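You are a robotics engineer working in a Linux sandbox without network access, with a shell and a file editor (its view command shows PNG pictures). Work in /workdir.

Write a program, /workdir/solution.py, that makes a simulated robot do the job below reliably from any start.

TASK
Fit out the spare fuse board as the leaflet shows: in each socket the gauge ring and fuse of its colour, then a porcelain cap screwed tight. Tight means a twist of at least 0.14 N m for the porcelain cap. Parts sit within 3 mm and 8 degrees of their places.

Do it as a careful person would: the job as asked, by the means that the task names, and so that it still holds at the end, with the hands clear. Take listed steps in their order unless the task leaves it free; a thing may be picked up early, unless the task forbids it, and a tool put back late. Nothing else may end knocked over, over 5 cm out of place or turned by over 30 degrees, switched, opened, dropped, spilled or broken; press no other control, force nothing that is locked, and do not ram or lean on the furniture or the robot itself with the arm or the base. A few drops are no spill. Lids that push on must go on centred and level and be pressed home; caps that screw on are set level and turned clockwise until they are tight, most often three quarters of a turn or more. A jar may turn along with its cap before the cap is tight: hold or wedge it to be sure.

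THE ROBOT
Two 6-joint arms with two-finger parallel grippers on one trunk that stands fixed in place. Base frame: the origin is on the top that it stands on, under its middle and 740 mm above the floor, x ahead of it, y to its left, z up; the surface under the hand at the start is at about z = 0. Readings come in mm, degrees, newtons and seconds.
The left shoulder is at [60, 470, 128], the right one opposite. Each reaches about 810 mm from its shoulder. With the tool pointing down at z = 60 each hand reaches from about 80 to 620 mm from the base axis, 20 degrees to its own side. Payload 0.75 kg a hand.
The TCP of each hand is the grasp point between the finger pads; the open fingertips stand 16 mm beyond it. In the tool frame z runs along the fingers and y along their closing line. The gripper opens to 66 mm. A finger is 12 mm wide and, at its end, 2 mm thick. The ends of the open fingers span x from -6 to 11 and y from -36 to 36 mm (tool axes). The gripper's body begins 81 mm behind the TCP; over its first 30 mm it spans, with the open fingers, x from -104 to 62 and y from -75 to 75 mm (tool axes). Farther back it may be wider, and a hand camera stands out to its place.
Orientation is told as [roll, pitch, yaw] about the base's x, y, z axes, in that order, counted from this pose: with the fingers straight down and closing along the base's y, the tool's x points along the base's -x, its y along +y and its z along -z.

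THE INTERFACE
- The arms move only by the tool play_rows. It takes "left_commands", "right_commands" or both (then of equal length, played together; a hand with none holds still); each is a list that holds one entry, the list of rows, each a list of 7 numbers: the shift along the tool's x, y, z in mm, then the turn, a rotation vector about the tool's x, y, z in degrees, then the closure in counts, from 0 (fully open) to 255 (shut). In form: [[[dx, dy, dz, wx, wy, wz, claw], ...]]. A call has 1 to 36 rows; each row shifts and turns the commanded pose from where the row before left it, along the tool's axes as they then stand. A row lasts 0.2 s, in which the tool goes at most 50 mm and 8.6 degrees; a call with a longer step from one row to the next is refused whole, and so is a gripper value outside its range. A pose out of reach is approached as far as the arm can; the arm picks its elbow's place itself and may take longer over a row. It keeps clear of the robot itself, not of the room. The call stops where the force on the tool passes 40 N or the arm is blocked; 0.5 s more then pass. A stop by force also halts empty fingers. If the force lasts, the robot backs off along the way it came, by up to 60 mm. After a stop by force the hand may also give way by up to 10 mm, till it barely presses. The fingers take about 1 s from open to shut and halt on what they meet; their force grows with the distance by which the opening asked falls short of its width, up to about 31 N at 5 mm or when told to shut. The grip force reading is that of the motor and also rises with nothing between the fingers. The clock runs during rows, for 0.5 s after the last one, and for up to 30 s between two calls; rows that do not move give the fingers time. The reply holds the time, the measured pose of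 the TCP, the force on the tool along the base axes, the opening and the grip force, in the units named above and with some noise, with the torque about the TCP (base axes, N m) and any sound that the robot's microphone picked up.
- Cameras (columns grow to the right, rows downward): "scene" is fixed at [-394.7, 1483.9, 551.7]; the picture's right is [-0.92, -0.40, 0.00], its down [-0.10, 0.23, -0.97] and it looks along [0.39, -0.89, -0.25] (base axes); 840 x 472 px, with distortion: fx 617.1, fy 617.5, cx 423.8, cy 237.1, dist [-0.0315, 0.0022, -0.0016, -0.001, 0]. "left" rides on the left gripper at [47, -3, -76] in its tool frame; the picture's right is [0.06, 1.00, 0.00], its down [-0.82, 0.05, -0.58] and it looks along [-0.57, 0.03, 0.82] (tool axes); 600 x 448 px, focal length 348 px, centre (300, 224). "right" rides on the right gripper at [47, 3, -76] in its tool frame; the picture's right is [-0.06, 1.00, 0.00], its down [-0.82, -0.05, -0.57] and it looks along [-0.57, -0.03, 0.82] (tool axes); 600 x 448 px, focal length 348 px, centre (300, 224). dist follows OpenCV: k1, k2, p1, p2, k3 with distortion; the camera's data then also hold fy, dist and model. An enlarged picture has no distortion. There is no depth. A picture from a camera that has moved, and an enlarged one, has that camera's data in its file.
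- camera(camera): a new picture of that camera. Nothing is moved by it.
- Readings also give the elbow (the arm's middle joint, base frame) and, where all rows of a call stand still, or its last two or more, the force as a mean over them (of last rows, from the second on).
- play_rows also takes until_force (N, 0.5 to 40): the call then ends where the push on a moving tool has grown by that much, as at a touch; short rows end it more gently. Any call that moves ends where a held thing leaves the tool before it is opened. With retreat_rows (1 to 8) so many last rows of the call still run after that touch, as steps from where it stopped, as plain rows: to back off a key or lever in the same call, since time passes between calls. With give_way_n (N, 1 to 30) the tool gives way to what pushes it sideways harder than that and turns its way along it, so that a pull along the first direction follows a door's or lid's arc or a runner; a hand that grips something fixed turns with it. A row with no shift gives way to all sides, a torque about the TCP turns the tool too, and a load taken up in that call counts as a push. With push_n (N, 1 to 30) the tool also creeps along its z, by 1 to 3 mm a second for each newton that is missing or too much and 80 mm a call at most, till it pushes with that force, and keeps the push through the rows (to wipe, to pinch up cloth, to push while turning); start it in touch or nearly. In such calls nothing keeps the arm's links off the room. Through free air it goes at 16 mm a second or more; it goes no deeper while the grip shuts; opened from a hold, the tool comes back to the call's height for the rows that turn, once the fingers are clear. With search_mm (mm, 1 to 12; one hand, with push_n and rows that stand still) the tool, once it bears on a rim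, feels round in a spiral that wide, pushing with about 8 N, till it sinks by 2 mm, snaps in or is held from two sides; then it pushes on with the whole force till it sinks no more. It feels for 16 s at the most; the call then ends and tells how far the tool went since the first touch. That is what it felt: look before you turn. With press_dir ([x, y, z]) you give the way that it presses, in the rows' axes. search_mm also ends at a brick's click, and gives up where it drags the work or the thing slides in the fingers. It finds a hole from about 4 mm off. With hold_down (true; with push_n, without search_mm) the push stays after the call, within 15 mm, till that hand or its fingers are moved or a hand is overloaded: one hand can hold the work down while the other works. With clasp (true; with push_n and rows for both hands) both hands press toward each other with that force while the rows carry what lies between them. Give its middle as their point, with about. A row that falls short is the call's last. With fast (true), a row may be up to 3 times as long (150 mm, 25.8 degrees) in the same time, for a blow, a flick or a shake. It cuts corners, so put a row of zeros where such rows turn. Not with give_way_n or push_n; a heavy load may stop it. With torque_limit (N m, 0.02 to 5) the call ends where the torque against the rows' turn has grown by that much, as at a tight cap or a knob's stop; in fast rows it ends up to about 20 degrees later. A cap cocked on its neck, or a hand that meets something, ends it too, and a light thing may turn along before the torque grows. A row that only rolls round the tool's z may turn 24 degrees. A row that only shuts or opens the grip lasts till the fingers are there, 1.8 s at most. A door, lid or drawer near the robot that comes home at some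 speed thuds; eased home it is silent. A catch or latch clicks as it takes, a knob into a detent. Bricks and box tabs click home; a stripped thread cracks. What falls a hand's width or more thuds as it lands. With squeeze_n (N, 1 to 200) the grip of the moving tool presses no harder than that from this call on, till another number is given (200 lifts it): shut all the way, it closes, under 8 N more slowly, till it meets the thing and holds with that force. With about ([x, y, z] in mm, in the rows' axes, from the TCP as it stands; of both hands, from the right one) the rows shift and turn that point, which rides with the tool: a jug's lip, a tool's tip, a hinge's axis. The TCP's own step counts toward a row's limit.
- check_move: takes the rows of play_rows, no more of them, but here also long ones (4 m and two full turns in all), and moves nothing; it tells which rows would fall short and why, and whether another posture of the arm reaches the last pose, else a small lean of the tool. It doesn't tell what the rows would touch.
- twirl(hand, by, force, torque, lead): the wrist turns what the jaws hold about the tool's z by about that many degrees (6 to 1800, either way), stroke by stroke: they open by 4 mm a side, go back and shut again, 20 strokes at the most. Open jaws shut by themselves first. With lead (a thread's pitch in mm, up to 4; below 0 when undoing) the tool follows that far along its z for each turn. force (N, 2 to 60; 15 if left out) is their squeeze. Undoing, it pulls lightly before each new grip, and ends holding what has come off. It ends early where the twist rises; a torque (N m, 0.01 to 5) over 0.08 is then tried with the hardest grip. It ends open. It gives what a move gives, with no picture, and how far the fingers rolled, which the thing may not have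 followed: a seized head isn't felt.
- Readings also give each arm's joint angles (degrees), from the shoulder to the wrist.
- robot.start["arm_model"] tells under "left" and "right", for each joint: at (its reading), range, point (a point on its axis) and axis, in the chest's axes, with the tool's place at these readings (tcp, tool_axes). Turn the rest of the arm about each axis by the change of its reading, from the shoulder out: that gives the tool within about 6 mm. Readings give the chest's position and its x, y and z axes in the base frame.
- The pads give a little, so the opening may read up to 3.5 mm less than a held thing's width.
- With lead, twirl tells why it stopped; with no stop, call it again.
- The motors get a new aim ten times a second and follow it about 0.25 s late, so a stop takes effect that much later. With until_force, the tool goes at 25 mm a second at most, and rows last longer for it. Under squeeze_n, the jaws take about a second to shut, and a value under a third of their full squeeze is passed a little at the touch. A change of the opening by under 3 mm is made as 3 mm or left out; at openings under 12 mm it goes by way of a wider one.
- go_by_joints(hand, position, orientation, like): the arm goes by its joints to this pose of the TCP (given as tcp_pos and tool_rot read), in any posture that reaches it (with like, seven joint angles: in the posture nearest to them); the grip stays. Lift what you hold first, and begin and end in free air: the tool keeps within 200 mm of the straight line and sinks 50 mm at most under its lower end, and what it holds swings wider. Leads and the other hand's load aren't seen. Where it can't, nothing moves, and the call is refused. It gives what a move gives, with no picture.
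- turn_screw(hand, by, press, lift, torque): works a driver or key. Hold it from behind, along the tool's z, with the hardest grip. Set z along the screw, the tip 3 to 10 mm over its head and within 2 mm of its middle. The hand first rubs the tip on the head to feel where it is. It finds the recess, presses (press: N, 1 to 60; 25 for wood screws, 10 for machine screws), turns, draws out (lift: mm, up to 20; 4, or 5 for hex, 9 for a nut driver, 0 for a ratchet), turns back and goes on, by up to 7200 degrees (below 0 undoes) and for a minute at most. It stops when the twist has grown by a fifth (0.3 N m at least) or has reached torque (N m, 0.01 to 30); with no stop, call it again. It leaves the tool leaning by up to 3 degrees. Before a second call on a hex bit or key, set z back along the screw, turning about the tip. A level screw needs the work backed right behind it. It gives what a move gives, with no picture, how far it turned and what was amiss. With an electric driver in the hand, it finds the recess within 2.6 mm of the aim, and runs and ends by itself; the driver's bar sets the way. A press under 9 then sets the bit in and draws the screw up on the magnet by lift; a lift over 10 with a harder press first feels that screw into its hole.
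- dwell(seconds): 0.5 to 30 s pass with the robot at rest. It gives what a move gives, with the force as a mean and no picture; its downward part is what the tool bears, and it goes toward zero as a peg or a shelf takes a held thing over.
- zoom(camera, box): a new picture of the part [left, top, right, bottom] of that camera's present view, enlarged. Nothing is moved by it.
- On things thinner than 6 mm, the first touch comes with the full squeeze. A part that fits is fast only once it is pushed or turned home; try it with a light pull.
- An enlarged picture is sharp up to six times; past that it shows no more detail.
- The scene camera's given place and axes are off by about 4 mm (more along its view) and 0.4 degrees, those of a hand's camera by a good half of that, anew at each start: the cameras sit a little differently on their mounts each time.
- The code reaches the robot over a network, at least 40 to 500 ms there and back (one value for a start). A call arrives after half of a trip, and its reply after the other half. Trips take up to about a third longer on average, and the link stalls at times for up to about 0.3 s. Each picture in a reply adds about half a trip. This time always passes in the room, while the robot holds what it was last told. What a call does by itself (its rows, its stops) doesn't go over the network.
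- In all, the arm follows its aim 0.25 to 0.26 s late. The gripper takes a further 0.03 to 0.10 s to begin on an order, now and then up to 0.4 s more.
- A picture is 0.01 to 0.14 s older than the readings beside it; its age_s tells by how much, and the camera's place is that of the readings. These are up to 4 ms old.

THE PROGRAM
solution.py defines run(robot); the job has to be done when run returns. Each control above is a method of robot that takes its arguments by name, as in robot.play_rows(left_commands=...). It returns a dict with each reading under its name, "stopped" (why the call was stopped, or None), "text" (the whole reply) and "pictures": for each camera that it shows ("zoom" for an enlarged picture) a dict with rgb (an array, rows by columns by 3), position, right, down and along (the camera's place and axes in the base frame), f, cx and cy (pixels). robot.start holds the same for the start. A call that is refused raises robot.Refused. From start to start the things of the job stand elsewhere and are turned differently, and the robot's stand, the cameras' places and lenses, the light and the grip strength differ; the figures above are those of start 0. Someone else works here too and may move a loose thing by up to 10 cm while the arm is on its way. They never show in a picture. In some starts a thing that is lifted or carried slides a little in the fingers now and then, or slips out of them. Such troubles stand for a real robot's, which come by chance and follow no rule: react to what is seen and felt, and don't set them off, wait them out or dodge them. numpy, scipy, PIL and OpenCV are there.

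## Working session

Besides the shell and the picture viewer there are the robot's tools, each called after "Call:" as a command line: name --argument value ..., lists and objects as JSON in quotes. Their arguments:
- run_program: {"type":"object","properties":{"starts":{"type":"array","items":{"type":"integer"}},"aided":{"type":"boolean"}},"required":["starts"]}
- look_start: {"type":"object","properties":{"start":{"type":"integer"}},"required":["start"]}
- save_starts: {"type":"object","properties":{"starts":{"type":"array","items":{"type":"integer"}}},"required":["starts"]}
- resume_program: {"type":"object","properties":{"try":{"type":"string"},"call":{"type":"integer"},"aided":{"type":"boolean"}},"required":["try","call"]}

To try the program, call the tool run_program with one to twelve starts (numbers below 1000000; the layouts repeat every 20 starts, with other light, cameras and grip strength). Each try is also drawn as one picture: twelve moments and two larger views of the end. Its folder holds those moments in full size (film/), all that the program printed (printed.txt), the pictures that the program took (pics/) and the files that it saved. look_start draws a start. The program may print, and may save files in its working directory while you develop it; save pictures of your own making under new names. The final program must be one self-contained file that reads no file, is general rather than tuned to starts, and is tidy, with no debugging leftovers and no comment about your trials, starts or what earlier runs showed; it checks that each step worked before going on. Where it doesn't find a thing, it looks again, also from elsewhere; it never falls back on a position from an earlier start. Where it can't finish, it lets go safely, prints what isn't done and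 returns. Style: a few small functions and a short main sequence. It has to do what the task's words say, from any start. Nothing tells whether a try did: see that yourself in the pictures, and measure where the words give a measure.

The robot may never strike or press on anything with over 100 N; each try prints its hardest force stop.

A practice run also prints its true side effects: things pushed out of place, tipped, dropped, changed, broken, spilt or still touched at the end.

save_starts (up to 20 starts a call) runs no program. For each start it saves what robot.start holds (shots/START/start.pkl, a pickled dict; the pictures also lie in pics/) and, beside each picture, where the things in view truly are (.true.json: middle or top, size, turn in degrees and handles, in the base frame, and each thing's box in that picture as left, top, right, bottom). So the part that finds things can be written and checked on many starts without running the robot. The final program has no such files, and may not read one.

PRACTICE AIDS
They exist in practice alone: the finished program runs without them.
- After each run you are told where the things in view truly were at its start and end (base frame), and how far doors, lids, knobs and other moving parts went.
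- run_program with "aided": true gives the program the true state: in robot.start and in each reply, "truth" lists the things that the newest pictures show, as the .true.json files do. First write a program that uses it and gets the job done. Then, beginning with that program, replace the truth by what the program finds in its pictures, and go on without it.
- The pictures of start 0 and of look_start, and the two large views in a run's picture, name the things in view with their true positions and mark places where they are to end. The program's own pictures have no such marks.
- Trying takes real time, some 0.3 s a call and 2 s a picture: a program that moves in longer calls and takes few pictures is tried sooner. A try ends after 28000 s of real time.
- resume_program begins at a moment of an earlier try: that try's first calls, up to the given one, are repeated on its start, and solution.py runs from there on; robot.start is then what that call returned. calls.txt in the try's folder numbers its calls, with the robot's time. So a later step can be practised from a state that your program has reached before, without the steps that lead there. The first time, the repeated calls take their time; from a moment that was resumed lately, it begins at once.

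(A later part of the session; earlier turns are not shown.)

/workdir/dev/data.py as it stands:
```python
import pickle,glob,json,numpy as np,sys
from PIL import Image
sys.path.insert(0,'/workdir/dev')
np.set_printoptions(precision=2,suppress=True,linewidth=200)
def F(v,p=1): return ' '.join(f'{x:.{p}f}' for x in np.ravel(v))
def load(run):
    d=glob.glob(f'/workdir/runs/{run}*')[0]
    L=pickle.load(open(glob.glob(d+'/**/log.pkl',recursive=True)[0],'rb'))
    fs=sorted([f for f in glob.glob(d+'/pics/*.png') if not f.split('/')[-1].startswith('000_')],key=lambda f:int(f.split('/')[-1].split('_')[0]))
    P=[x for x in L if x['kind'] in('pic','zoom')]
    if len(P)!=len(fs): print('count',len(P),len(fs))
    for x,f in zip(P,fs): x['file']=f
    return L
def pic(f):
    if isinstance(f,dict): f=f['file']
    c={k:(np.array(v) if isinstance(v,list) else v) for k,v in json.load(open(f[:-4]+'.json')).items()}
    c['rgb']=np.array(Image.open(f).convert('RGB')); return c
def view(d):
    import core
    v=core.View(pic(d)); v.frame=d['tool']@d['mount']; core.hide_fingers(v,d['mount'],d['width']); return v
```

Call:
run_program --starts '[11450,17696,15614,31000,32021,33042,34063,35085,36107,37132,38155,39178]' --aided true

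```text
start 11450: the program ran to its end; ended at 1268 s after 780 calls; force stops 0; side effects: none; picture: runs/027_start11450/film.png
truly, at the start (base frame, mm): spare fuse board middle [389.0, 45.0, 27.0], turned -94.0 degrees; gauge ring middle [285.0, 298.0, 12.0], turned -90.0 degrees; fuse cartridge middle [440.0, 358.0, 32.0], turned -90.0 degrees; gauge ring middle [355.0, 423.0, 12.0], turned -90.0 degrees; fuse cartridge middle [440.0, 270.0, 32.0], turned -90.0 degrees; gauge ring middle [320.0, 358.0, 12.0], turned -90.0 degrees; fuse cartridge middle [440.0, 446.0, 32.0], turned -90.0 degrees; gauge ring middle [285.0, 418.0, 12.0], turned -90.0 degrees; fuse cartridge middle [440.0, 314.0, 32.0], turned -90.0 degrees; gauge ring middle [355.0, 293.0, 12.0], turned -90.0 degrees; fuse cartridge middle [440.0, 402.0, 32.0], turned -90.0 degrees; porcelain cap middle [143.0, -297.0, 19.0], turned -102.0 degrees; porcelain cap middle [360.0, -282.0, 24.0], turned -90.0 degrees; porcelain cap middle [425.0, -222.0, 24.0], turned -90.0 degrees; porcelain cap middle [425.0, -342.0, 24.0], turned -90.0 degrees; fuse tray middle [385.0, 358.0, 11.0], turned -90.0 degrees
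truly, at the end (base frame, mm): spare fuse board middle [389.0, 46.0, 27.0], turned -94.0 degrees; fuse cartridge middle [412.0, 171.0, 53.0], turned -80.0 degrees; fuse cartridge middle [402.0, 45.0, 53.0], turned -105.0 degrees; fuse cartridge middle [398.0, -18.0, 53.0], turned -158.0 degrees; porcelain cap middle [412.0, 170.0, 63.0], turned -104.0 degrees; porcelain cap middle [403.0, 45.0, 63.0], turned -96.0 degrees; porcelain cap middle [407.0, 108.0, 63.0], turned -30.0 degrees; porcelain cap middle [398.0, -18.0, 63.0], turned -147.0 degrees; porcelain cap middle [393.0, -81.0, 63.0], turned 180.0 degrees; fuse tray middle [375.0, 361.0, 11.0], turned -91.0 degrees; porcelain cap tray middle [385.0, -282.0, 7.0], turned -90.0 degrees; yellow t-shirt middle [442.0, 649.0, 32.0], its own corners (two of the hem, then the upper outer ends) [[521.0, 653.0, 1.0], [449.0, 645.0, 1.0], [393.0, 747.0, 1.0], [497.0, 572.0, 1.0]], the middle of its top edge [358.0, 671.0, 5.0], 20% lying open
fuse for the yellow socket: the board is not where it was
cap for the green socket: tight at 0.41 N m
cap for the red socket: tight at 0.37 N m
cap for the yellow socket: tight at 0.37 N m
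cap for the blue socket: tight at 0.42 N m
cap for the grey socket: tight at 0.37 N m
All rings, fuses and caps are fitted.

start 17696: the program ran to its end; ended at 1323 s after 805 calls; force stops 0; side effects: none; picture: runs/027_start17696/film.png
truly, at the start (base frame, mm): spare fuse board middle [353.0, 57.0, 27.0], turned -90.0 degrees; gauge ring middle [258.0, 340.0, 12.0], turned -93.0 degrees; fuse cartridge middle [416.0, 393.0, 32.0], turned -93.0 degrees; gauge ring middle [334.0, 462.0, 12.0], turned -93.0 degrees; fuse cartridge middle [412.0, 305.0, 32.0], turned -93.0 degrees; gauge ring middle [296.0, 398.0, 12.0], turned -93.0 degrees; fuse cartridge middle [420.0, 481.0, 32.0], turned -93.0 degrees; gauge ring middle [264.0, 460.0, 12.0], turned -93.0 degrees; fuse cartridge middle [414.0, 349.0, 32.0], turned -93.0 degrees; gauge ring middle [328.0, 332.0, 12.0], turned -93.0 degrees; fuse cartridge middle [418.0, 437.0, 32.0], turned -93.0 degrees; porcelain cap middle [240.0, -378.0, 24.0], turned -68.0 degrees; porcelain cap middle [87.0, -296.0, 19.0], turned 159.0 degrees; porcelain cap middle [310.0, -282.0, 24.0], turned -90.0 degrees; porcelain cap middle [375.0, -222.0, 24.0], turned -90.0 degrees; porcelain cap middle [375.0, -342.0, 24.0], turned -90.0 degrees
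truly, at the end (base frame, mm): spare fuse board middle [352.0, 57.0, 27.0], turned -91.0 degrees; fuse cartridge middle [367.0, 183.0, 53.0], turned -88.0 degrees; fuse cartridge middle [367.0, 120.0, 53.0], turned -93.0 degrees; fuse cartridge middle [366.0, 57.0, 53.0], turned -93.0 degrees; fuse cartridge middle [365.0, -6.0, 53.0], turned -151.0 degrees; porcelain cap middle [365.0, -69.0, 63.0], turned 167.0 degrees; porcelain cap middle [366.0, 57.0, 63.0], turned 169.0 degrees; porcelain cap middle [366.0, 120.0, 63.0], turned -35.0 degrees; porcelain cap middle [365.0, -6.0, 63.0], turned -136.0 degrees; porcelain cap middle [367.0, 183.0, 63.0], turned 4.0 degrees; porcelain cap tray middle [335.0, -282.0, 7.0], turned -90.0 degrees; fuse tray middle [358.0, 396.0, 11.0], turned -92.0 degrees; yellow t-shirt middle [392.0, 649.0, 32.0], its own corners (two of the hem, then the upper outer ends) [[471.0, 653.0, 1.0], [399.0, 645.0, 1.0], [343.0, 747.0, 1.0], [446.0, 572.0, 1.0]], the middle of its top edge [308.0, 671.0, 5.0], 20% lying open
cap for the green socket: tight at 0.45 N m
cap for the red socket: tight at 0.33 N m
cap for the yellow socket: tight at 0.53 N m
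cap for the blue socket: tight at 0.49 N m
cap for the grey socket: tight at 0.47 N m
All rings, fuses and caps are fitted.

start 15614: the program ran to its end; ended at 1476 s after 832 calls; force stops 0; side effects: none; picture: runs/027_start15614/film.png
truly, at the start (base frame, mm): spare fuse board middle [325.0, 38.0, 27.0], turned -90.0 degrees; gauge ring middle [232.0, 319.0, 12.0], turned -90.0 degrees; fuse cartridge middle [387.0, 379.0, 32.0], turned -90.0 degrees; gauge ring middle [303.0, 444.0, 12.0], turned -90.0 degrees; fuse cartridge middle [387.0, 291.0, 32.0], turned -90.0 degrees; gauge ring middle [267.0, 379.0, 12.0], turned -90.0 degrees; fuse cartridge middle [388.0, 467.0, 32.0], turned -90.0 degrees; gauge ring middle [233.0, 439.0, 12.0], turned -90.0 degrees; fuse cartridge middle [387.0, 335.0, 32.0], turned -90.0 degrees; gauge ring middle [302.0, 314.0, 12.0], turned -90.0 degrees; fuse cartridge middle [387.0, 423.0, 32.0], turned -90.0 degrees; porcelain cap middle [211.0, -346.0, 24.0], turned 142.0 degrees; porcelain cap middle [120.0, -225.0, 19.0], turned 63.0 degrees; porcelain cap middle [375.0, -222.0, 24.0], turned -90.0 degrees; fuse tray middle [332.0, 379.0, 11.0], turned -90.0 degrees; fuse board leaflet middle [595.0, 45.0, 133.0], turned -89.0 degrees
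truly, at the end (base frame, mm): spare fuse board middle [325.0, 38.0, 27.0], turned -90.0 degrees; fuse cartridge middle [339.0, 101.0, 53.0], turned -90.0 degrees; fuse cartridge middle [339.0, 38.0, 53.0], turned -110.0 degrees; fuse cartridge middle [339.0, -25.0, 53.0], turned -149.0 degrees; porcelain cap middle [339.0, -25.0, 63.0], turned 12.0 degrees; porcelain cap middle [339.0, 38.0, 63.0], turned 73.0 degrees; porcelain cap middle [339.0, 101.0, 63.0], turned -175.0 degrees; porcelain cap middle [339.0, -88.0, 63.0], turned 180.0 degrees; porcelain cap middle [339.0, 164.0, 63.0], turned 10.0 degrees; fuse tray middle [328.0, 381.0, 11.0], turned -90.0 degrees; porcelain cap tray middle [335.0, -282.0, 7.0], turned -90.0 degrees; yellow t-shirt middle [392.0, 649.0, 32.0], its own corners (two of the hem, then the upper outer ends) [[471.0, 653.0, 1.0], [399.0, 645.0, 1.0], [343.0, 747.0, 1.0], [447.0, 572.0, 1.0]], the middle of its top edge [308.0, 671.0, 5.0], 20% lying open
cap for the green socket: tight at 0.38 N m
cap for the red socket: it is not where it was
cap for the red socket: tight at 0.44 N m
cap for the yellow socket: tight at 0.37 N m
cap for the blue socket: tight at 0.58 N m
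cap for the grey socket: tight at 0.52 N m
All rings, fuses and caps are fitted.

start 31000: the program ran to its end; ended at 1356 s after 878 calls; force stops 0; side effects: none; picture: runs/027_start31000/film.png
truly, at the start (base frame, mm): spare fuse board middle [405.0, -55.0, 27.0], turned -89.0 degrees; gauge ring middle [289.0, 231.0, 12.0], turned -86.0 degrees; fuse cartridge middle [439.0, 302.0, 32.0], turned -86.0 degrees; gauge ring middle [349.0, 361.0, 12.0], turned -86.0 degrees; fuse cartridge middle [445.0, 214.0, 32.0], turned -86.0 degrees; gauge ring middle [319.0, 293.0, 12.0], turned -86.0 degrees; fuse cartridge middle [432.0, 390.0, 32.0], turned -86.0 degrees; gauge ring middle [280.0, 350.0, 12.0], turned -86.0 degrees; fuse cartridge middle [442.0, 258.0, 32.0], turned -86.0 degrees; gauge ring middle [359.0, 231.0, 12.0], turned -86.0 degrees; fuse cartridge middle [435.0, 346.0, 32.0], turned -86.0 degrees; porcelain cap middle [259.0, -362.0, 24.0], turned -91.0 degrees; porcelain cap middle [222.0, -465.0, 24.0], turned -82.0 degrees; porcelain cap middle [323.0, -424.0, 24.0], turned -91.0 degrees; porcelain cap middle [389.0, -365.0, 24.0], turned -91.0 degrees; porcelain cap middle [386.0, -485.0, 24.0], turned -91.0 degrees
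truly, at the end (base frame, mm): spare fuse board middle [402.0, -56.0, 27.0], turned -89.0 degrees; fuse cartridge middle [414.0, 70.0, 53.0], turned -85.0 degrees; fuse cartridge middle [415.0, 7.0, 53.0], turned -137.0 degrees; gauge ring middle [416.0, -57.0, 35.0], turned -179.0 degrees; fuse cartridge middle [416.0, -56.0, 53.0], turned -142.0 degrees; gauge ring middle [417.0, -119.0, 35.0], turned 117.0 degrees; fuse cartridge middle [417.0, -119.0, 53.0], turned 94.0 degrees; porcelain cap middle [414.0, 70.0, 63.0], turned -26.0 degrees; porcelain cap middle [417.0, -119.0, 63.0], turned -174.0 degrees; porcelain cap middle [418.0, -182.0, 63.0], turned 167.0 degrees; porcelain cap middle [415.0, 7.0, 63.0], turned -60.0 degrees; porcelain cap middle [416.0, -56.0, 63.0], turned -148.0 degrees; porcelain cap tray middle [348.0, -424.0, 7.0], turned -91.0 degrees; fuse tray middle [380.0, 300.0, 11.0], turned -86.0 degrees; yellow t-shirt middle [442.0, 549.0, 32.0], its own corners (two of the hem, then the upper outer ends) [[521.0, 553.0, 1.0], [449.0, 545.0, 1.0], [393.0, 647.0, 1.0], [496.0, 472.0, 1.0]], the middle of its top edge [358.0, 571.0, 5.0], 20% lying open; fuse board leaflet middle [628.0, -164.0, 133.0], turned -90.0 degrees
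cap for the green socket: tight at 0.43 N m
cap for the red socket: tight at 0.37 N m
cap for the yellow socket: tight at 0.55 N m
cap for the blue socket: tight at 0.45 N m
cap for the grey socket: tight at 0.43 N m
All rings, fuses and caps are fitted.

start 32021: the program ran to its end; ended at 1551 s after 938 calls; force stops 1, the hardest at 40 N; side effects: none; picture: runs/027_start32021/film.png
truly, at the start (base frame, mm): spare fuse board middle [408.0, -52.0, 27.0], turned -78.0 degrees; gauge ring middle [304.0, 220.0, 12.0], turned -82.0 degrees; fuse cartridge middle [449.0, 301.0, 32.0], turned -82.0 degrees; gauge ring middle [356.0, 354.0, 12.0], turned -82.0 degrees; fuse cartridge middle [461.0, 214.0, 32.0], turned -82.0 degrees; gauge ring middle [330.0, 285.0, 12.0], turned -82.0 degrees; fuse cartridge middle [437.0, 388.0, 32.0], turned -82.0 degrees; gauge ring middle [287.0, 339.0, 12.0], turned -82.0 degrees; fuse cartridge middle [455.0, 257.0, 32.0], turned -82.0 degrees; gauge ring middle [374.0, 225.0, 12.0], turned -82.0 degrees; fuse cartridge middle [443.0, 344.0, 32.0], turned -82.0 degrees; porcelain cap middle [285.0, -385.0, 24.0], turned 70.0 degrees; porcelain cap middle [105.0, -267.0, 19.0], turned 59.0 degrees; porcelain cap middle [360.0, -382.0, 24.0], turned -90.0 degrees; porcelain cap middle [425.0, -322.0, 24.0], turned -90.0 degrees; porcelain cap middle [425.0, -442.0, 24.0], turned -90.0 degrees
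truly, at the end (base frame, mm): spare fuse board middle [407.0, -52.0, 27.0], turned -78.0 degrees; fuse cartridge middle [395.0, 74.0, 53.0], turned -71.0 degrees; fuse cartridge middle [408.0, 12.0, 53.0], turned -131.0 degrees; gauge ring middle [421.0, -49.0, 35.0], turned -176.0 degrees; fuse cartridge middle [421.0, -49.0, 53.0], turned -138.0 degrees; fuse cartridge middle [434.0, -110.0, 53.0], turned 100.0 degrees; porcelain cap middle [408.0, 13.0, 63.0], turned 68.0 degrees; porcelain cap middle [421.0, -49.0, 63.0], turned -77.0 degrees; porcelain cap middle [395.0, 74.0, 63.0], turned -55.0 degrees; porcelain cap middle [447.0, -172.0, 63.0], turned 179.0 degrees; porcelain cap middle [434.0, -111.0, 63.0], turned -180.0 degrees; porcelain cap tray middle [385.0, -382.0, 7.0], turned -90.0 degrees; fuse tray middle [388.0, 296.0, 11.0], turned -82.0 degrees; yellow t-shirt middle [442.0, 549.0, 32.0], its own corners (two of the hem, then the upper outer ends) [[521.0, 553.0, 1.0], [449.0, 545.0, 1.0], [393.0, 647.0, 1.0], [497.0, 472.0, 1.0]], the middle of its top edge [358.0, 571.0, 5.0], 20% lying open
cap for the green socket: the arm stopped short
cap for the green socket: tight at 0.43 N m
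cap for the red socket: tight at 0.38 N m
cap for the yellow socket: tight at 0.45 N m
cap for the blue socket: tight at 0.41 N m
cap for the grey socket: it slipped out of the fingers
cap for the grey socket: tight at 0.40 N m
All rings, fuses and caps are fitted.

start 33042: the program ran to its end; ended at 1597 s after 956 calls; force stops 0; side effects: none; picture: runs/027_start33042/film.png
truly, at the start (base frame, mm): spare fuse board middle [392.0, 60.0, 27.0], turned -89.0 degrees; gauge ring middle [285.0, 298.0, 12.0], turned -90.0 degrees; fuse cartridge middle [440.0, 358.0, 32.0], turned -90.0 degrees; gauge ring middle [355.0, 423.0, 12.0], turned -90.0 degrees; fuse cartridge middle [440.0, 270.0, 32.0], turned -90.0 degrees; gauge ring middle [320.0, 358.0, 12.0], turned -90.0 degrees; fuse cartridge middle [440.0, 446.0, 32.0], turned -90.0 degrees; gauge ring middle [285.0, 418.0, 12.0], turned -90.0 degrees; fuse cartridge middle [440.0, 314.0, 32.0], turned -90.0 degrees; gauge ring middle [355.0, 293.0, 12.0], turned -90.0 degrees; fuse cartridge middle [440.0, 402.0, 32.0], turned -90.0 degrees; porcelain cap middle [277.0, -298.0, 24.0], turned 126.0 degrees; porcelain cap middle [180.0, -244.0, 19.0], turned -93.0 degrees; porcelain cap middle [360.0, -282.0, 24.0], turned -90.0 degrees; porcelain cap middle [425.0, -222.0, 24.0], turned -90.0 degrees; fuse tray middle [385.0, 358.0, 11.0], turned -90.0 degrees
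truly, at the end (base frame, mm): spare fuse board middle [389.0, 61.0, 27.0], turned -90.0 degrees; fuse cartridge middle [403.0, 123.0, 53.0], turned -91.0 degrees; fuse cartridge middle [403.0, 61.0, 53.0], turned -91.0 degrees; fuse cartridge middle [404.0, -2.0, 53.0], turned -128.0 degrees; porcelain cap middle [403.0, 187.0, 63.0], turned -42.0 degrees; porcelain cap middle [403.0, 61.0, 63.0], turned -63.0 degrees; porcelain cap middle [403.0, 124.0, 63.0], turned -31.0 degrees; porcelain cap middle [404.0, -2.0, 63.0], turned -61.0 degrees; porcelain cap middle [404.0, -65.0, 63.0], turned 179.0 degrees; fuse tray middle [379.0, 360.0, 11.0], turned -90.0 degrees; porcelain cap tray middle [385.0, -282.0, 7.0], turned -90.0 degrees; yellow t-shirt middle [442.0, 649.0, 32.0], its own corners (two of the hem, then the upper outer ends) [[521.0, 653.0, 1.0], [449.0, 645.0, 1.0], [393.0, 747.0, 1.0], [496.0, 572.0, 1.0]], the middle of its top edge [358.0, 671.0, 5.0], 20% lying open
cap for the green socket: it is not where it was
cap for the green socket: it slipped out of the fingers
cap for the green socket: tight at 0.38 N m
cap for the red socket: tight at 0.37 N m
cap for the yellow socket: tight at 0.42 N m
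cap for the blue socket: tight at 0.30 N m
cap for the grey socket: tight at 0.32 N m
All rings, fuses and caps are fitted.

start 34063: the program ran to its end; ended at 1476 s after 797 calls; force stops 0; side effects: none; picture: runs/027_start34063/film.png
truly, at the start (base frame, mm): spare fuse board middle [406.0, 52.0, 27.0], turned -97.0 degrees; gauge ring middle [301.0, 328.0, 12.0], turned -90.0 degrees; fuse cartridge middle [456.0, 388.0, 32.0], turned -90.0 degrees; gauge ring middle [371.0, 453.0, 12.0], turned -90.0 degrees; fuse cartridge middle [456.0, 300.0, 32.0], turned -90.0 degrees; gauge ring middle [336.0, 388.0, 12.0], turned -90.0 degrees; fuse cartridge middle [456.0, 476.0, 32.0], turned -90.0 degrees; gauge ring middle [301.0, 448.0, 12.0], turned -90.0 degrees; fuse cartridge middle [456.0, 344.0, 32.0], turned -90.0 degrees; gauge ring middle [371.0, 323.0, 12.0], turned -90.0 degrees; fuse cartridge middle [456.0, 432.0, 32.0], turned -90.0 degrees; porcelain cap middle [103.0, -314.0, 19.0], turned -13.0 degrees; porcelain cap middle [295.0, -342.0, 24.0], turned -90.0 degrees; porcelain cap middle [360.0, -282.0, 24.0], turned -90.0 degrees; porcelain cap middle [425.0, -222.0, 24.0], turned -90.0 degrees; porcelain cap middle [425.0, -342.0, 24.0], turned -90.0 degrees
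truly, at the end (base frame, mm): spare fuse board middle [404.0, 53.0, 27.0], turned -97.0 degrees; fuse cartridge middle [434.0, 176.0, 53.0], turned -90.0 degrees; fuse cartridge middle [418.0, 51.0, 53.0], turned -89.0 degrees; fuse cartridge middle [410.0, -12.0, 53.0], turned -141.0 degrees; porcelain cap middle [418.0, 51.0, 63.0], turned 2.0 degrees; porcelain cap middle [433.0, 176.0, 63.0], turned 35.0 degrees; porcelain cap middle [426.0, 114.0, 63.0], turned -32.0 degrees; porcelain cap middle [410.0, -11.0, 63.0], turned -142.0 degrees; porcelain cap middle [402.0, -74.0, 63.0], turned 179.0 degrees; porcelain cap tray middle [385.0, -282.0, 7.0], turned -90.0 degrees; fuse tray middle [390.0, 391.0, 11.0], turned -90.0 degrees; yellow t-shirt middle [442.0, 649.0, 32.0], its own corners (two of the hem, then the upper outer ends) [[521.0, 653.0, 1.0], [449.0, 645.0, 1.0], [393.0, 747.0, 1.0], [497.0, 572.0, 1.0]], the middle of its top edge [358.0, 671.0, 5.0], 20% lying open
cap for the green socket: it is not where it was
cap for the green socket: tight at 0.45 N m
cap for the red socket: tight at 0.54 N m
cap for the yellow socket: tight at 0.43 N m
cap for the blue socket: tight at 0.38 N m
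cap for the grey socket: tight at 0.46 N m
All rings, fuses and caps are fitted.

start 35085: the program ran to its end; ended at 1637 s after 1035 calls; force stops 0; side effects: none; picture: runs/027_start35085/film.png
truly, at the start (base frame, mm): spare fuse board middle [403.0, -55.0, 27.0], turned -85.0 degrees; gauge ring middle [305.0, 254.0, 12.0], turned -94.0 degrees; fuse cartridge middle [464.0, 302.0, 32.0], turned -94.0 degrees; gauge ring middle [384.0, 373.0, 12.0], turned -94.0 degrees; fuse cartridge middle [457.0, 214.0, 32.0], turned -94.0 degrees; gauge ring middle [344.0, 311.0, 12.0], turned -94.0 degrees; fuse cartridge middle [471.0, 390.0, 32.0], turned -94.0 degrees; gauge ring middle [314.0, 374.0, 12.0], turned -94.0 degrees; fuse cartridge middle [461.0, 258.0, 32.0], turned -94.0 degrees; gauge ring middle [374.0, 244.0, 12.0], turned -94.0 degrees; fuse cartridge middle [467.0, 346.0, 32.0], turned -94.0 degrees; porcelain cap middle [228.0, -387.0, 24.0], turned -96.0 degrees; porcelain cap middle [232.0, -487.0, 24.0], turned -87.0 degrees; porcelain cap middle [335.0, -395.0, 24.0], turned -91.0 degrees; porcelain cap middle [402.0, -336.0, 24.0], turned -91.0 degrees; porcelain cap middle [399.0, -456.0, 24.0], turned -91.0 degrees
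truly, at the end (base frame, mm): spare fuse board middle [402.0, -54.0, 27.0], turned -85.0 degrees; fuse cartridge middle [216.0, 106.0, 10.0], turned -22.0 degrees; fuse cartridge middle [410.0, 10.0, 53.0], turned -132.0 degrees; gauge ring middle [416.0, -52.0, 35.0], turned 99.0 degrees; fuse cartridge middle [416.0, -52.0, 53.0], turned -165.0 degrees; gauge ring middle [422.0, -115.0, 35.0], turned 106.0 degrees; fuse cartridge middle [422.0, -115.0, 53.0], turned 81.0 degrees; porcelain cap middle [422.0, -115.0, 63.0], turned 157.0 degrees; porcelain cap middle [428.0, -178.0, 63.0], turned -167.0 degrees; porcelain cap middle [405.0, 73.0, 63.0], turned 99.0 degrees; porcelain cap middle [410.0, 10.0, 63.0], turned -84.0 degrees; porcelain cap middle [416.0, -53.0, 63.0], turned 161.0 degrees; porcelain cap tray middle [358.0, -396.0, 7.0], turned -91.0 degrees; fuse tray middle [402.0, 309.0, 11.0], turned -95.0 degrees; yellow t-shirt middle [442.0, 549.0, 32.0], its own corners (two of the hem, then the upper outer ends) [[521.0, 553.0, 1.0], [449.0, 545.0, 1.0], [393.0, 647.0, 1.0], [496.0, 472.0, 1.0]], the middle of its top edge [358.0, 571.0, 5.0], 20% lying open
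cap for the green socket: the thread does not take
cap for the green socket: it is not where it was
cap for the green socket: it is not in the grip
cap for the green socket: tight at 0.45 N m
cap for the red socket: tight at 0.45 N m
cap for the yellow socket: tight at 0.37 N m
cap for the blue socket: tight at 0.26 N m
cap for the grey socket: tight at 0.42 N m
All rings, fuses and caps are fitted.

start 36107: the program ran to its end; ended at 1692 s after 931 calls; force stops 0; side effects: none; picture: runs/027_start36107/film.png
truly, at the start (base frame, mm): spare fuse board middle [390.0, 58.0, 27.0], turned -89.0 degrees; gauge ring middle [291.0, 325.0, 12.0], turned -84.0 degrees; fuse cartridge middle [440.0, 400.0, 32.0], turned -84.0 degrees; gauge ring middle [349.0, 456.0, 12.0], turned -84.0 degrees; fuse cartridge middle [448.0, 312.0, 32.0], turned -84.0 degrees; gauge ring middle [320.0, 388.0, 12.0], turned -84.0 degrees; fuse cartridge middle [431.0, 487.0, 32.0], turned -84.0 degrees; gauge ring middle [279.0, 444.0, 12.0], turned -84.0 degrees; fuse cartridge middle [444.0, 356.0, 32.0], turned -84.0 degrees; gauge ring middle [361.0, 327.0, 12.0], turned -84.0 degrees; fuse cartridge middle [435.0, 443.0, 32.0], turned -84.0 degrees; porcelain cap middle [280.0, -276.0, 24.0], turned -158.0 degrees; porcelain cap middle [201.0, -342.0, 19.0], turned 161.0 degrees; porcelain cap middle [360.0, -282.0, 24.0], turned -90.0 degrees; porcelain cap middle [425.0, -222.0, 24.0], turned -90.0 degrees; porcelain cap middle [425.0, -342.0, 24.0], turned -90.0 degrees
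truly, at the end (base frame, mm): spare fuse board middle [390.0, 57.0, 27.0], turned -90.0 degrees; fuse cartridge middle [403.0, 120.0, 53.0], turned -85.0 degrees; fuse cartridge middle [403.0, 57.0, 53.0], turned -84.0 degrees; fuse cartridge middle [404.0, -6.0, 53.0], turned -141.0 degrees; porcelain cap middle [404.0, 57.0, 63.0], turned -51.0 degrees; porcelain cap middle [404.0, -69.0, 63.0], turned 28.0 degrees; porcelain cap middle [403.0, 183.0, 63.0], turned -30.0 degrees; porcelain cap middle [404.0, -6.0, 63.0], turned -91.0 degrees; porcelain cap middle [403.0, 120.0, 63.0], turned 3.0 degrees; fuse tray middle [379.0, 395.0, 11.0], turned -84.0 degrees; porcelain cap tray middle [385.0, -282.0, 7.0], turned -90.0 degrees; yellow t-shirt middle [442.0, 649.0, 32.0], its own corners (two of the hem, then the upper outer ends) [[521.0, 653.0, 1.0], [449.0, 645.0, 1.0], [393.0, 747.0, 1.0], [497.0, 572.0, 1.0]], the middle of its top edge [358.0, 671.0, 5.0], 20% lying open
cap for the green socket: tight at 0.44 N m
cap for the red socket: tight at 0.47 N m
cap for the yellow socket: tight at 0.40 N m
cap for the blue socket: it is not where it was
cap for the blue socket: it is not tight
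cap for the blue socket: tight at 0.28 N m
cap for the grey socket: it is not where it was
cap for the grey socket: it is not where it was
cap for the grey socket: tight at 0.53 N m
All rings, fuses and caps are fitted.

start 37132: the program ran to its end; ended at 1408 s after 786 calls; force stops 0; side effects: none; picture: runs/027_start37132/film.png
truly, at the start (base frame, mm): spare fuse board middle [339.0, -9.0, 27.0], turned -88.0 degrees; gauge ring middle [235.0, 248.0, 12.0], turned -90.0 degrees; fuse cartridge middle [390.0, 308.0, 32.0], turned -90.0 degrees; gauge ring middle [305.0, 373.0, 12.0], turned -90.0 degrees; fuse cartridge middle [390.0, 220.0, 32.0], turned -90.0 degrees; gauge ring middle [270.0, 308.0, 12.0], turned -90.0 degrees; fuse cartridge middle [390.0, 396.0, 32.0], turned -90.0 degrees; gauge ring middle [235.0, 368.0, 12.0], turned -90.0 degrees; fuse cartridge middle [390.0, 264.0, 32.0], turned -90.0 degrees; gauge ring middle [305.0, 243.0, 12.0], turned -90.0 degrees; fuse cartridge middle [390.0, 352.0, 32.0], turned -90.0 degrees; porcelain cap middle [235.0, -336.0, 24.0], turned -83.0 degrees; porcelain cap middle [194.0, -424.0, 24.0], turned 23.0 degrees; porcelain cap middle [293.0, -358.0, 24.0], turned -93.0 degrees; porcelain cap middle [360.0, -301.0, 24.0], turned -93.0 degrees; porcelain cap middle [355.0, -421.0, 24.0], turned -93.0 degrees
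truly, at the end (base frame, mm): spare fuse board middle [338.0, -9.0, 27.0], turned -88.0 degrees; fuse cartridge middle [347.0, 117.0, 53.0], turned -89.0 degrees; fuse cartridge middle [349.0, 54.0, 53.0], turned -89.0 degrees; gauge ring middle [352.0, -9.0, 35.0], turned -106.0 degrees; fuse cartridge middle [352.0, -9.0, 53.0], turned -148.0 degrees; gauge ring middle [355.0, -72.0, 35.0], turned 114.0 degrees; fuse cartridge middle [356.0, -72.0, 53.0], turned -157.0 degrees; porcelain cap middle [355.0, -72.0, 63.0], turned 153.0 degrees; porcelain cap middle [352.0, -9.0, 63.0], turned -61.0 degrees; porcelain cap middle [347.0, 117.0, 63.0], turned -22.0 degrees; porcelain cap middle [350.0, 54.0, 63.0], turned 3.0 degrees; porcelain cap middle [358.0, -135.0, 63.0], turned -177.0 degrees; porcelain cap tray middle [318.0, -359.0, 7.0], turned -93.0 degrees; fuse tray middle [330.0, 311.0, 11.0], turned -90.0 degrees; yellow t-shirt middle [392.0, 599.0, 32.0], its own corners (two of the hem, then the upper outer ends) [[471.0, 603.0, 1.0], [399.0, 595.0, 1.0], [343.0, 697.0, 1.0], [446.0, 522.0, 1.0]], the middle of its top edge [308.0, 621.0, 5.0], 20% lying open
cap for the green socket: tight at 0.50 N m
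cap for the red socket: tight at 0.54 N m
cap for the yellow socket: tight at 0.37 N m
cap for the blue socket: tight at 0.31 N m
cap for the grey socket: tight at 0.53 N m
All rings, fuses and caps are fitted.

start 38155: the program ran to its end; ended at 1447 s after 790 calls; force stops 0; side effects: none; picture: runs/027_start38155/film.png
truly, at the start (base frame, mm): spare fuse board middle [347.0, 1.0, 27.0], turned -88.0 degrees; gauge ring middle [235.0, 248.0, 12.0], turned -90.0 degrees; fuse cartridge middle [390.0, 308.0, 32.0], turned -90.0 degrees; gauge ring middle [305.0, 373.0, 12.0], turned -90.0 degrees; fuse cartridge middle [390.0, 220.0, 32.0], turned -90.0 degrees; gauge ring middle [270.0, 308.0, 12.0], turned -90.0 degrees; fuse cartridge middle [390.0, 396.0, 32.0], turned -90.0 degrees; gauge ring middle [235.0, 368.0, 12.0], turned -90.0 degrees; fuse cartridge middle [390.0, 264.0, 32.0], turned -90.0 degrees; gauge ring middle [305.0, 243.0, 12.0], turned -90.0 degrees; fuse cartridge middle [390.0, 352.0, 32.0], turned -90.0 degrees; porcelain cap middle [75.0, -303.0, 19.0], turned 148.0 degrees; porcelain cap middle [233.0, -343.0, 24.0], turned -179.0 degrees; porcelain cap middle [310.0, -332.0, 24.0], turned -90.0 degrees; porcelain cap middle [375.0, -272.0, 24.0], turned -90.0 degrees; porcelain cap middle [375.0, -392.0, 24.0], turned -90.0 degrees
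truly, at the end (base frame, mm): spare fuse board middle [346.0, 2.0, 27.0], turned -88.0 degrees; fuse cartridge middle [355.0, 128.0, 53.0], turned -89.0 degrees; fuse cartridge middle [358.0, 65.0, 53.0], turned -90.0 degrees; gauge ring middle [361.0, 3.0, 35.0], turned -108.0 degrees; fuse cartridge middle [360.0, 2.0, 53.0], turned -147.0 degrees; gauge ring middle [363.0, -60.0, 35.0], turned 115.0 degrees; fuse cartridge middle [363.0, -60.0, 53.0], turned -152.0 degrees; porcelain cap middle [360.0, 3.0, 63.0], turned 14.0 degrees; porcelain cap middle [363.0, -60.0, 63.0], turned 56.0 degrees; porcelain cap middle [355.0, 128.0, 63.0], turned -21.0 degrees; porcelain cap middle [365.0, -123.0, 63.0], turned 180.0 degrees; porcelain cap middle [357.0, 65.0, 63.0], turned -11.0 degrees; porcelain cap tray middle [335.0, -332.0, 7.0], turned -90.0 degrees; fuse tray middle [327.0, 313.0, 11.0], turned -90.0 degrees; yellow t-shirt middle [392.0, 599.0, 32.0], its own corners (two of the hem, then the upper outer ends) [[471.0, 603.0, 1.0], [399.0, 595.0, 1.0], [343.0, 697.0, 1.0], [446.0, 522.0, 1.0]], the middle of its top edge [308.0, 621.0, 5.0], 20% lying open
cap for the green socket: tight at 0.36 N m
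cap for the red socket: tight at 0.55 N m
cap for the yellow socket: tight at 0.44 N m
cap for the blue socket: tight at 0.41 N m
cap for the grey socket: tight at 0.40 N m
All rings, fuses and caps are fitted.

start 39178: the program ran to its end; ended at 1482 s after 856 calls; force stops 0; side effects: none; picture: runs/027_start39178/film.png
truly, at the start (base frame, mm): spare fuse board middle [411.0, 45.0, 27.0], turned -92.0 degrees; gauge ring middle [278.0, 349.0, 12.0], turned -95.0 degrees; fuse cartridge middle [438.0, 396.0, 32.0], turned -95.0 degrees; gauge ring middle [358.0, 468.0, 12.0], turned -95.0 degrees; fuse cartridge middle [430.0, 308.0, 32.0], turned -95.0 degrees; gauge ring middle [318.0, 406.0, 12.0], turned -95.0 degrees; fuse cartridge middle [445.0, 484.0, 32.0], turned -95.0 degrees; gauge ring middle [288.0, 468.0, 12.0], turned -95.0 degrees; fuse cartridge middle [434.0, 352.0, 32.0], turned -95.0 degrees; gauge ring middle [348.0, 338.0, 12.0], turned -95.0 degrees; fuse cartridge middle [441.0, 440.0, 32.0], turned -95.0 degrees; porcelain cap middle [266.0, -266.0, 24.0], turned 105.0 degrees; porcelain cap middle [175.0, -400.0, 19.0], turned 75.0 degrees; porcelain cap middle [360.0, -282.0, 24.0], turned -90.0 degrees; porcelain cap middle [425.0, -222.0, 24.0], turned -90.0 degrees; porcelain cap middle [425.0, -342.0, 24.0], turned -90.0 degrees
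truly, at the end (base frame, mm): spare fuse board middle [410.0, 45.0, 27.0], turned -92.0 degrees; fuse cartridge middle [428.0, 171.0, 53.0], turned -88.0 degrees; fuse cartridge middle [424.0, 45.0, 53.0], turned -145.0 degrees; fuse cartridge middle [422.0, -18.0, 53.0], turned -155.0 degrees; porcelain cap middle [420.0, -81.0, 63.0], turned -30.0 degrees; porcelain cap middle [424.0, 45.0, 63.0], turned 87.0 degrees; porcelain cap middle [429.0, 170.0, 63.0], turned -29.0 degrees; porcelain cap middle [422.0, -18.0, 63.0], turned -128.0 degrees; porcelain cap middle [427.0, 108.0, 63.0], turned 4.0 degrees; fuse tray middle [380.0, 401.0, 11.0], turned -95.0 degrees; porcelain cap tray middle [385.0, -282.0, 7.0], turned -90.0 degrees; yellow t-shirt middle [442.0, 649.0, 32.0], its own corners (two of the hem, then the upper outer ends) [[521.0, 653.0, 1.0], [449.0, 645.0, 1.0], [393.0, 747.0, 1.0], [497.0, 572.0, 1.0]], the middle of its top edge [358.0, 671.0, 5.0], 20% lying open
fuse for the yellow socket: it did not stay as it was put
cap for the green socket: tight at 0.38 N m
cap for the red socket: tight at 0.37 N m
cap for the yellow socket: tight at 0.37 N m
cap for the blue socket: tight at 0.40 N m
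cap for the grey socket: tight at 0.39 N m
All rings, fuses and caps are fitted.
```

```bash
cd /workdir/dev; cat said.py cp.py ov.py; python3 said.py 027_start35085 | grep -nE "=====|MISHAP" | cut -c1-120
```

```text
from data import *
L=load(sys.argv[1]); a,b=(int(sys.argv[2]),int(sys.argv[3])) if len(sys.argv)>2 else (0,99999)
for d in L[a:b]:
    if d['stopped']: print(d['n'],'STOP',d['stopped'])
    for s in d.get('said',[]): print(d['n'],s)
# cp.py RUN a b : calls with the true state of the cap nearest the moving hand and the board
from data import *
L=load(sys.argv[1]); name=sys.argv[4] if len(sys.argv)>4 else 'porcelain cap'
for d in L[int(sys.argv[2]):int(sys.argv[3])]:
    if d['kind'] in('pic','zoom'): print(d['n'],'pic',*d.get('said',[])); continue
    s='left' if 'left_commands' in d['kw'] else 'right'; r=np.array(d['kw'][s+'_commands'][0])
    T=d.get('truth') or []; c=min([t for t in T if t['name']==name],key=lambda t:np.linalg.norm(np.subtract(t['centre'],d[s+'_tcp_pos'])),default=None); b=[t for t in T if 'board' in t['name'] and 'leaf' not in t['name']]
    print(d['n'],s[0],len(r),'dz',F(r[:,2].sum()),'wz',F(r[:,5].sum(),0),'|',F(d[s+'_tcp_pos']),'|',F(d[s+'_tool_rot'],0),'| f',F(d[s+'_ft_force'],0),'tz',d[s+'_torque'][2],'w',d[s+'_grip_width'],'|',c and (F(c['centre'],0)+f" y{c['yaw']:.0f} t{c['tilt']}"),'|',b and F(b[0]['centre'][:2]+[b[0]['yaw']],0),(d['stopped'] or '')[:30],*[x[:40] for x in d.get('said',[])])
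# ov.py RUN ncols width n1 n2 ... : overlay fits on pictures
from data import *
import cv2
L=load(sys.argv[1]); nc,w=int(sys.argv[2]),int(sys.argv[3]); ims=[]
for n in sys.argv[4:]:
    raw=n.endswith('r'); d=L[int(n.rstrip('r'))]; im=pic(d)['rgb'][:300]; s=w/600; im=cv2.resize(im,None,fx=s,fy=s,interpolation=cv2.INTER_CUBIC)
    for P,H in ([] if raw else d.get('fits',[])[-4:]):
        for p,k in zip(P.astype(float),H): cv2.circle(im,tuple(int(x) for x in ((p+.5)*s-.5).round()),1,(0,255,0) if k else (255,0,255),-1)
    cv2.putText(im,n,(3,14),0,.5,(0,255,255),2); ims.append(im)
while len(ims)%nc: ims.append(ims[0]*0)
Image.fromarray(np.vstack([np.hstack(ims[i:i+nc]) for i in range(0,len(ims),nc)])).save('m.png')
21:19 ===== ring 0 0
32:43 ===== ring 1 0
43:71 ===== ring 4 0
62:128 ===== ring 3 0
80:176 ===== ring 2 0
100:229 ===== fuse 0 0
111:258 ===== fuse 1 0
122:291 ===== fuse 4 0
140:358 ===== fuse 3 0
159:419 ===== fuse 2 0
171:461 ===== cap 0 0
190:531 MISHAP cap for the green socket the thread does not take
191:531 ===== cap 0 1
201:548 MISHAP cap for the green socket it is not where it was
202:548 ===== cap 0 2
213:574 MISHAP cap for the green socket it is not in the grip
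214:574 ===== cap 0 3
253:700 ===== cap 1 0
284:814 ===== cap 4 0
305:883 ===== cap 3 0
327:958 ===== cap 2 0
```

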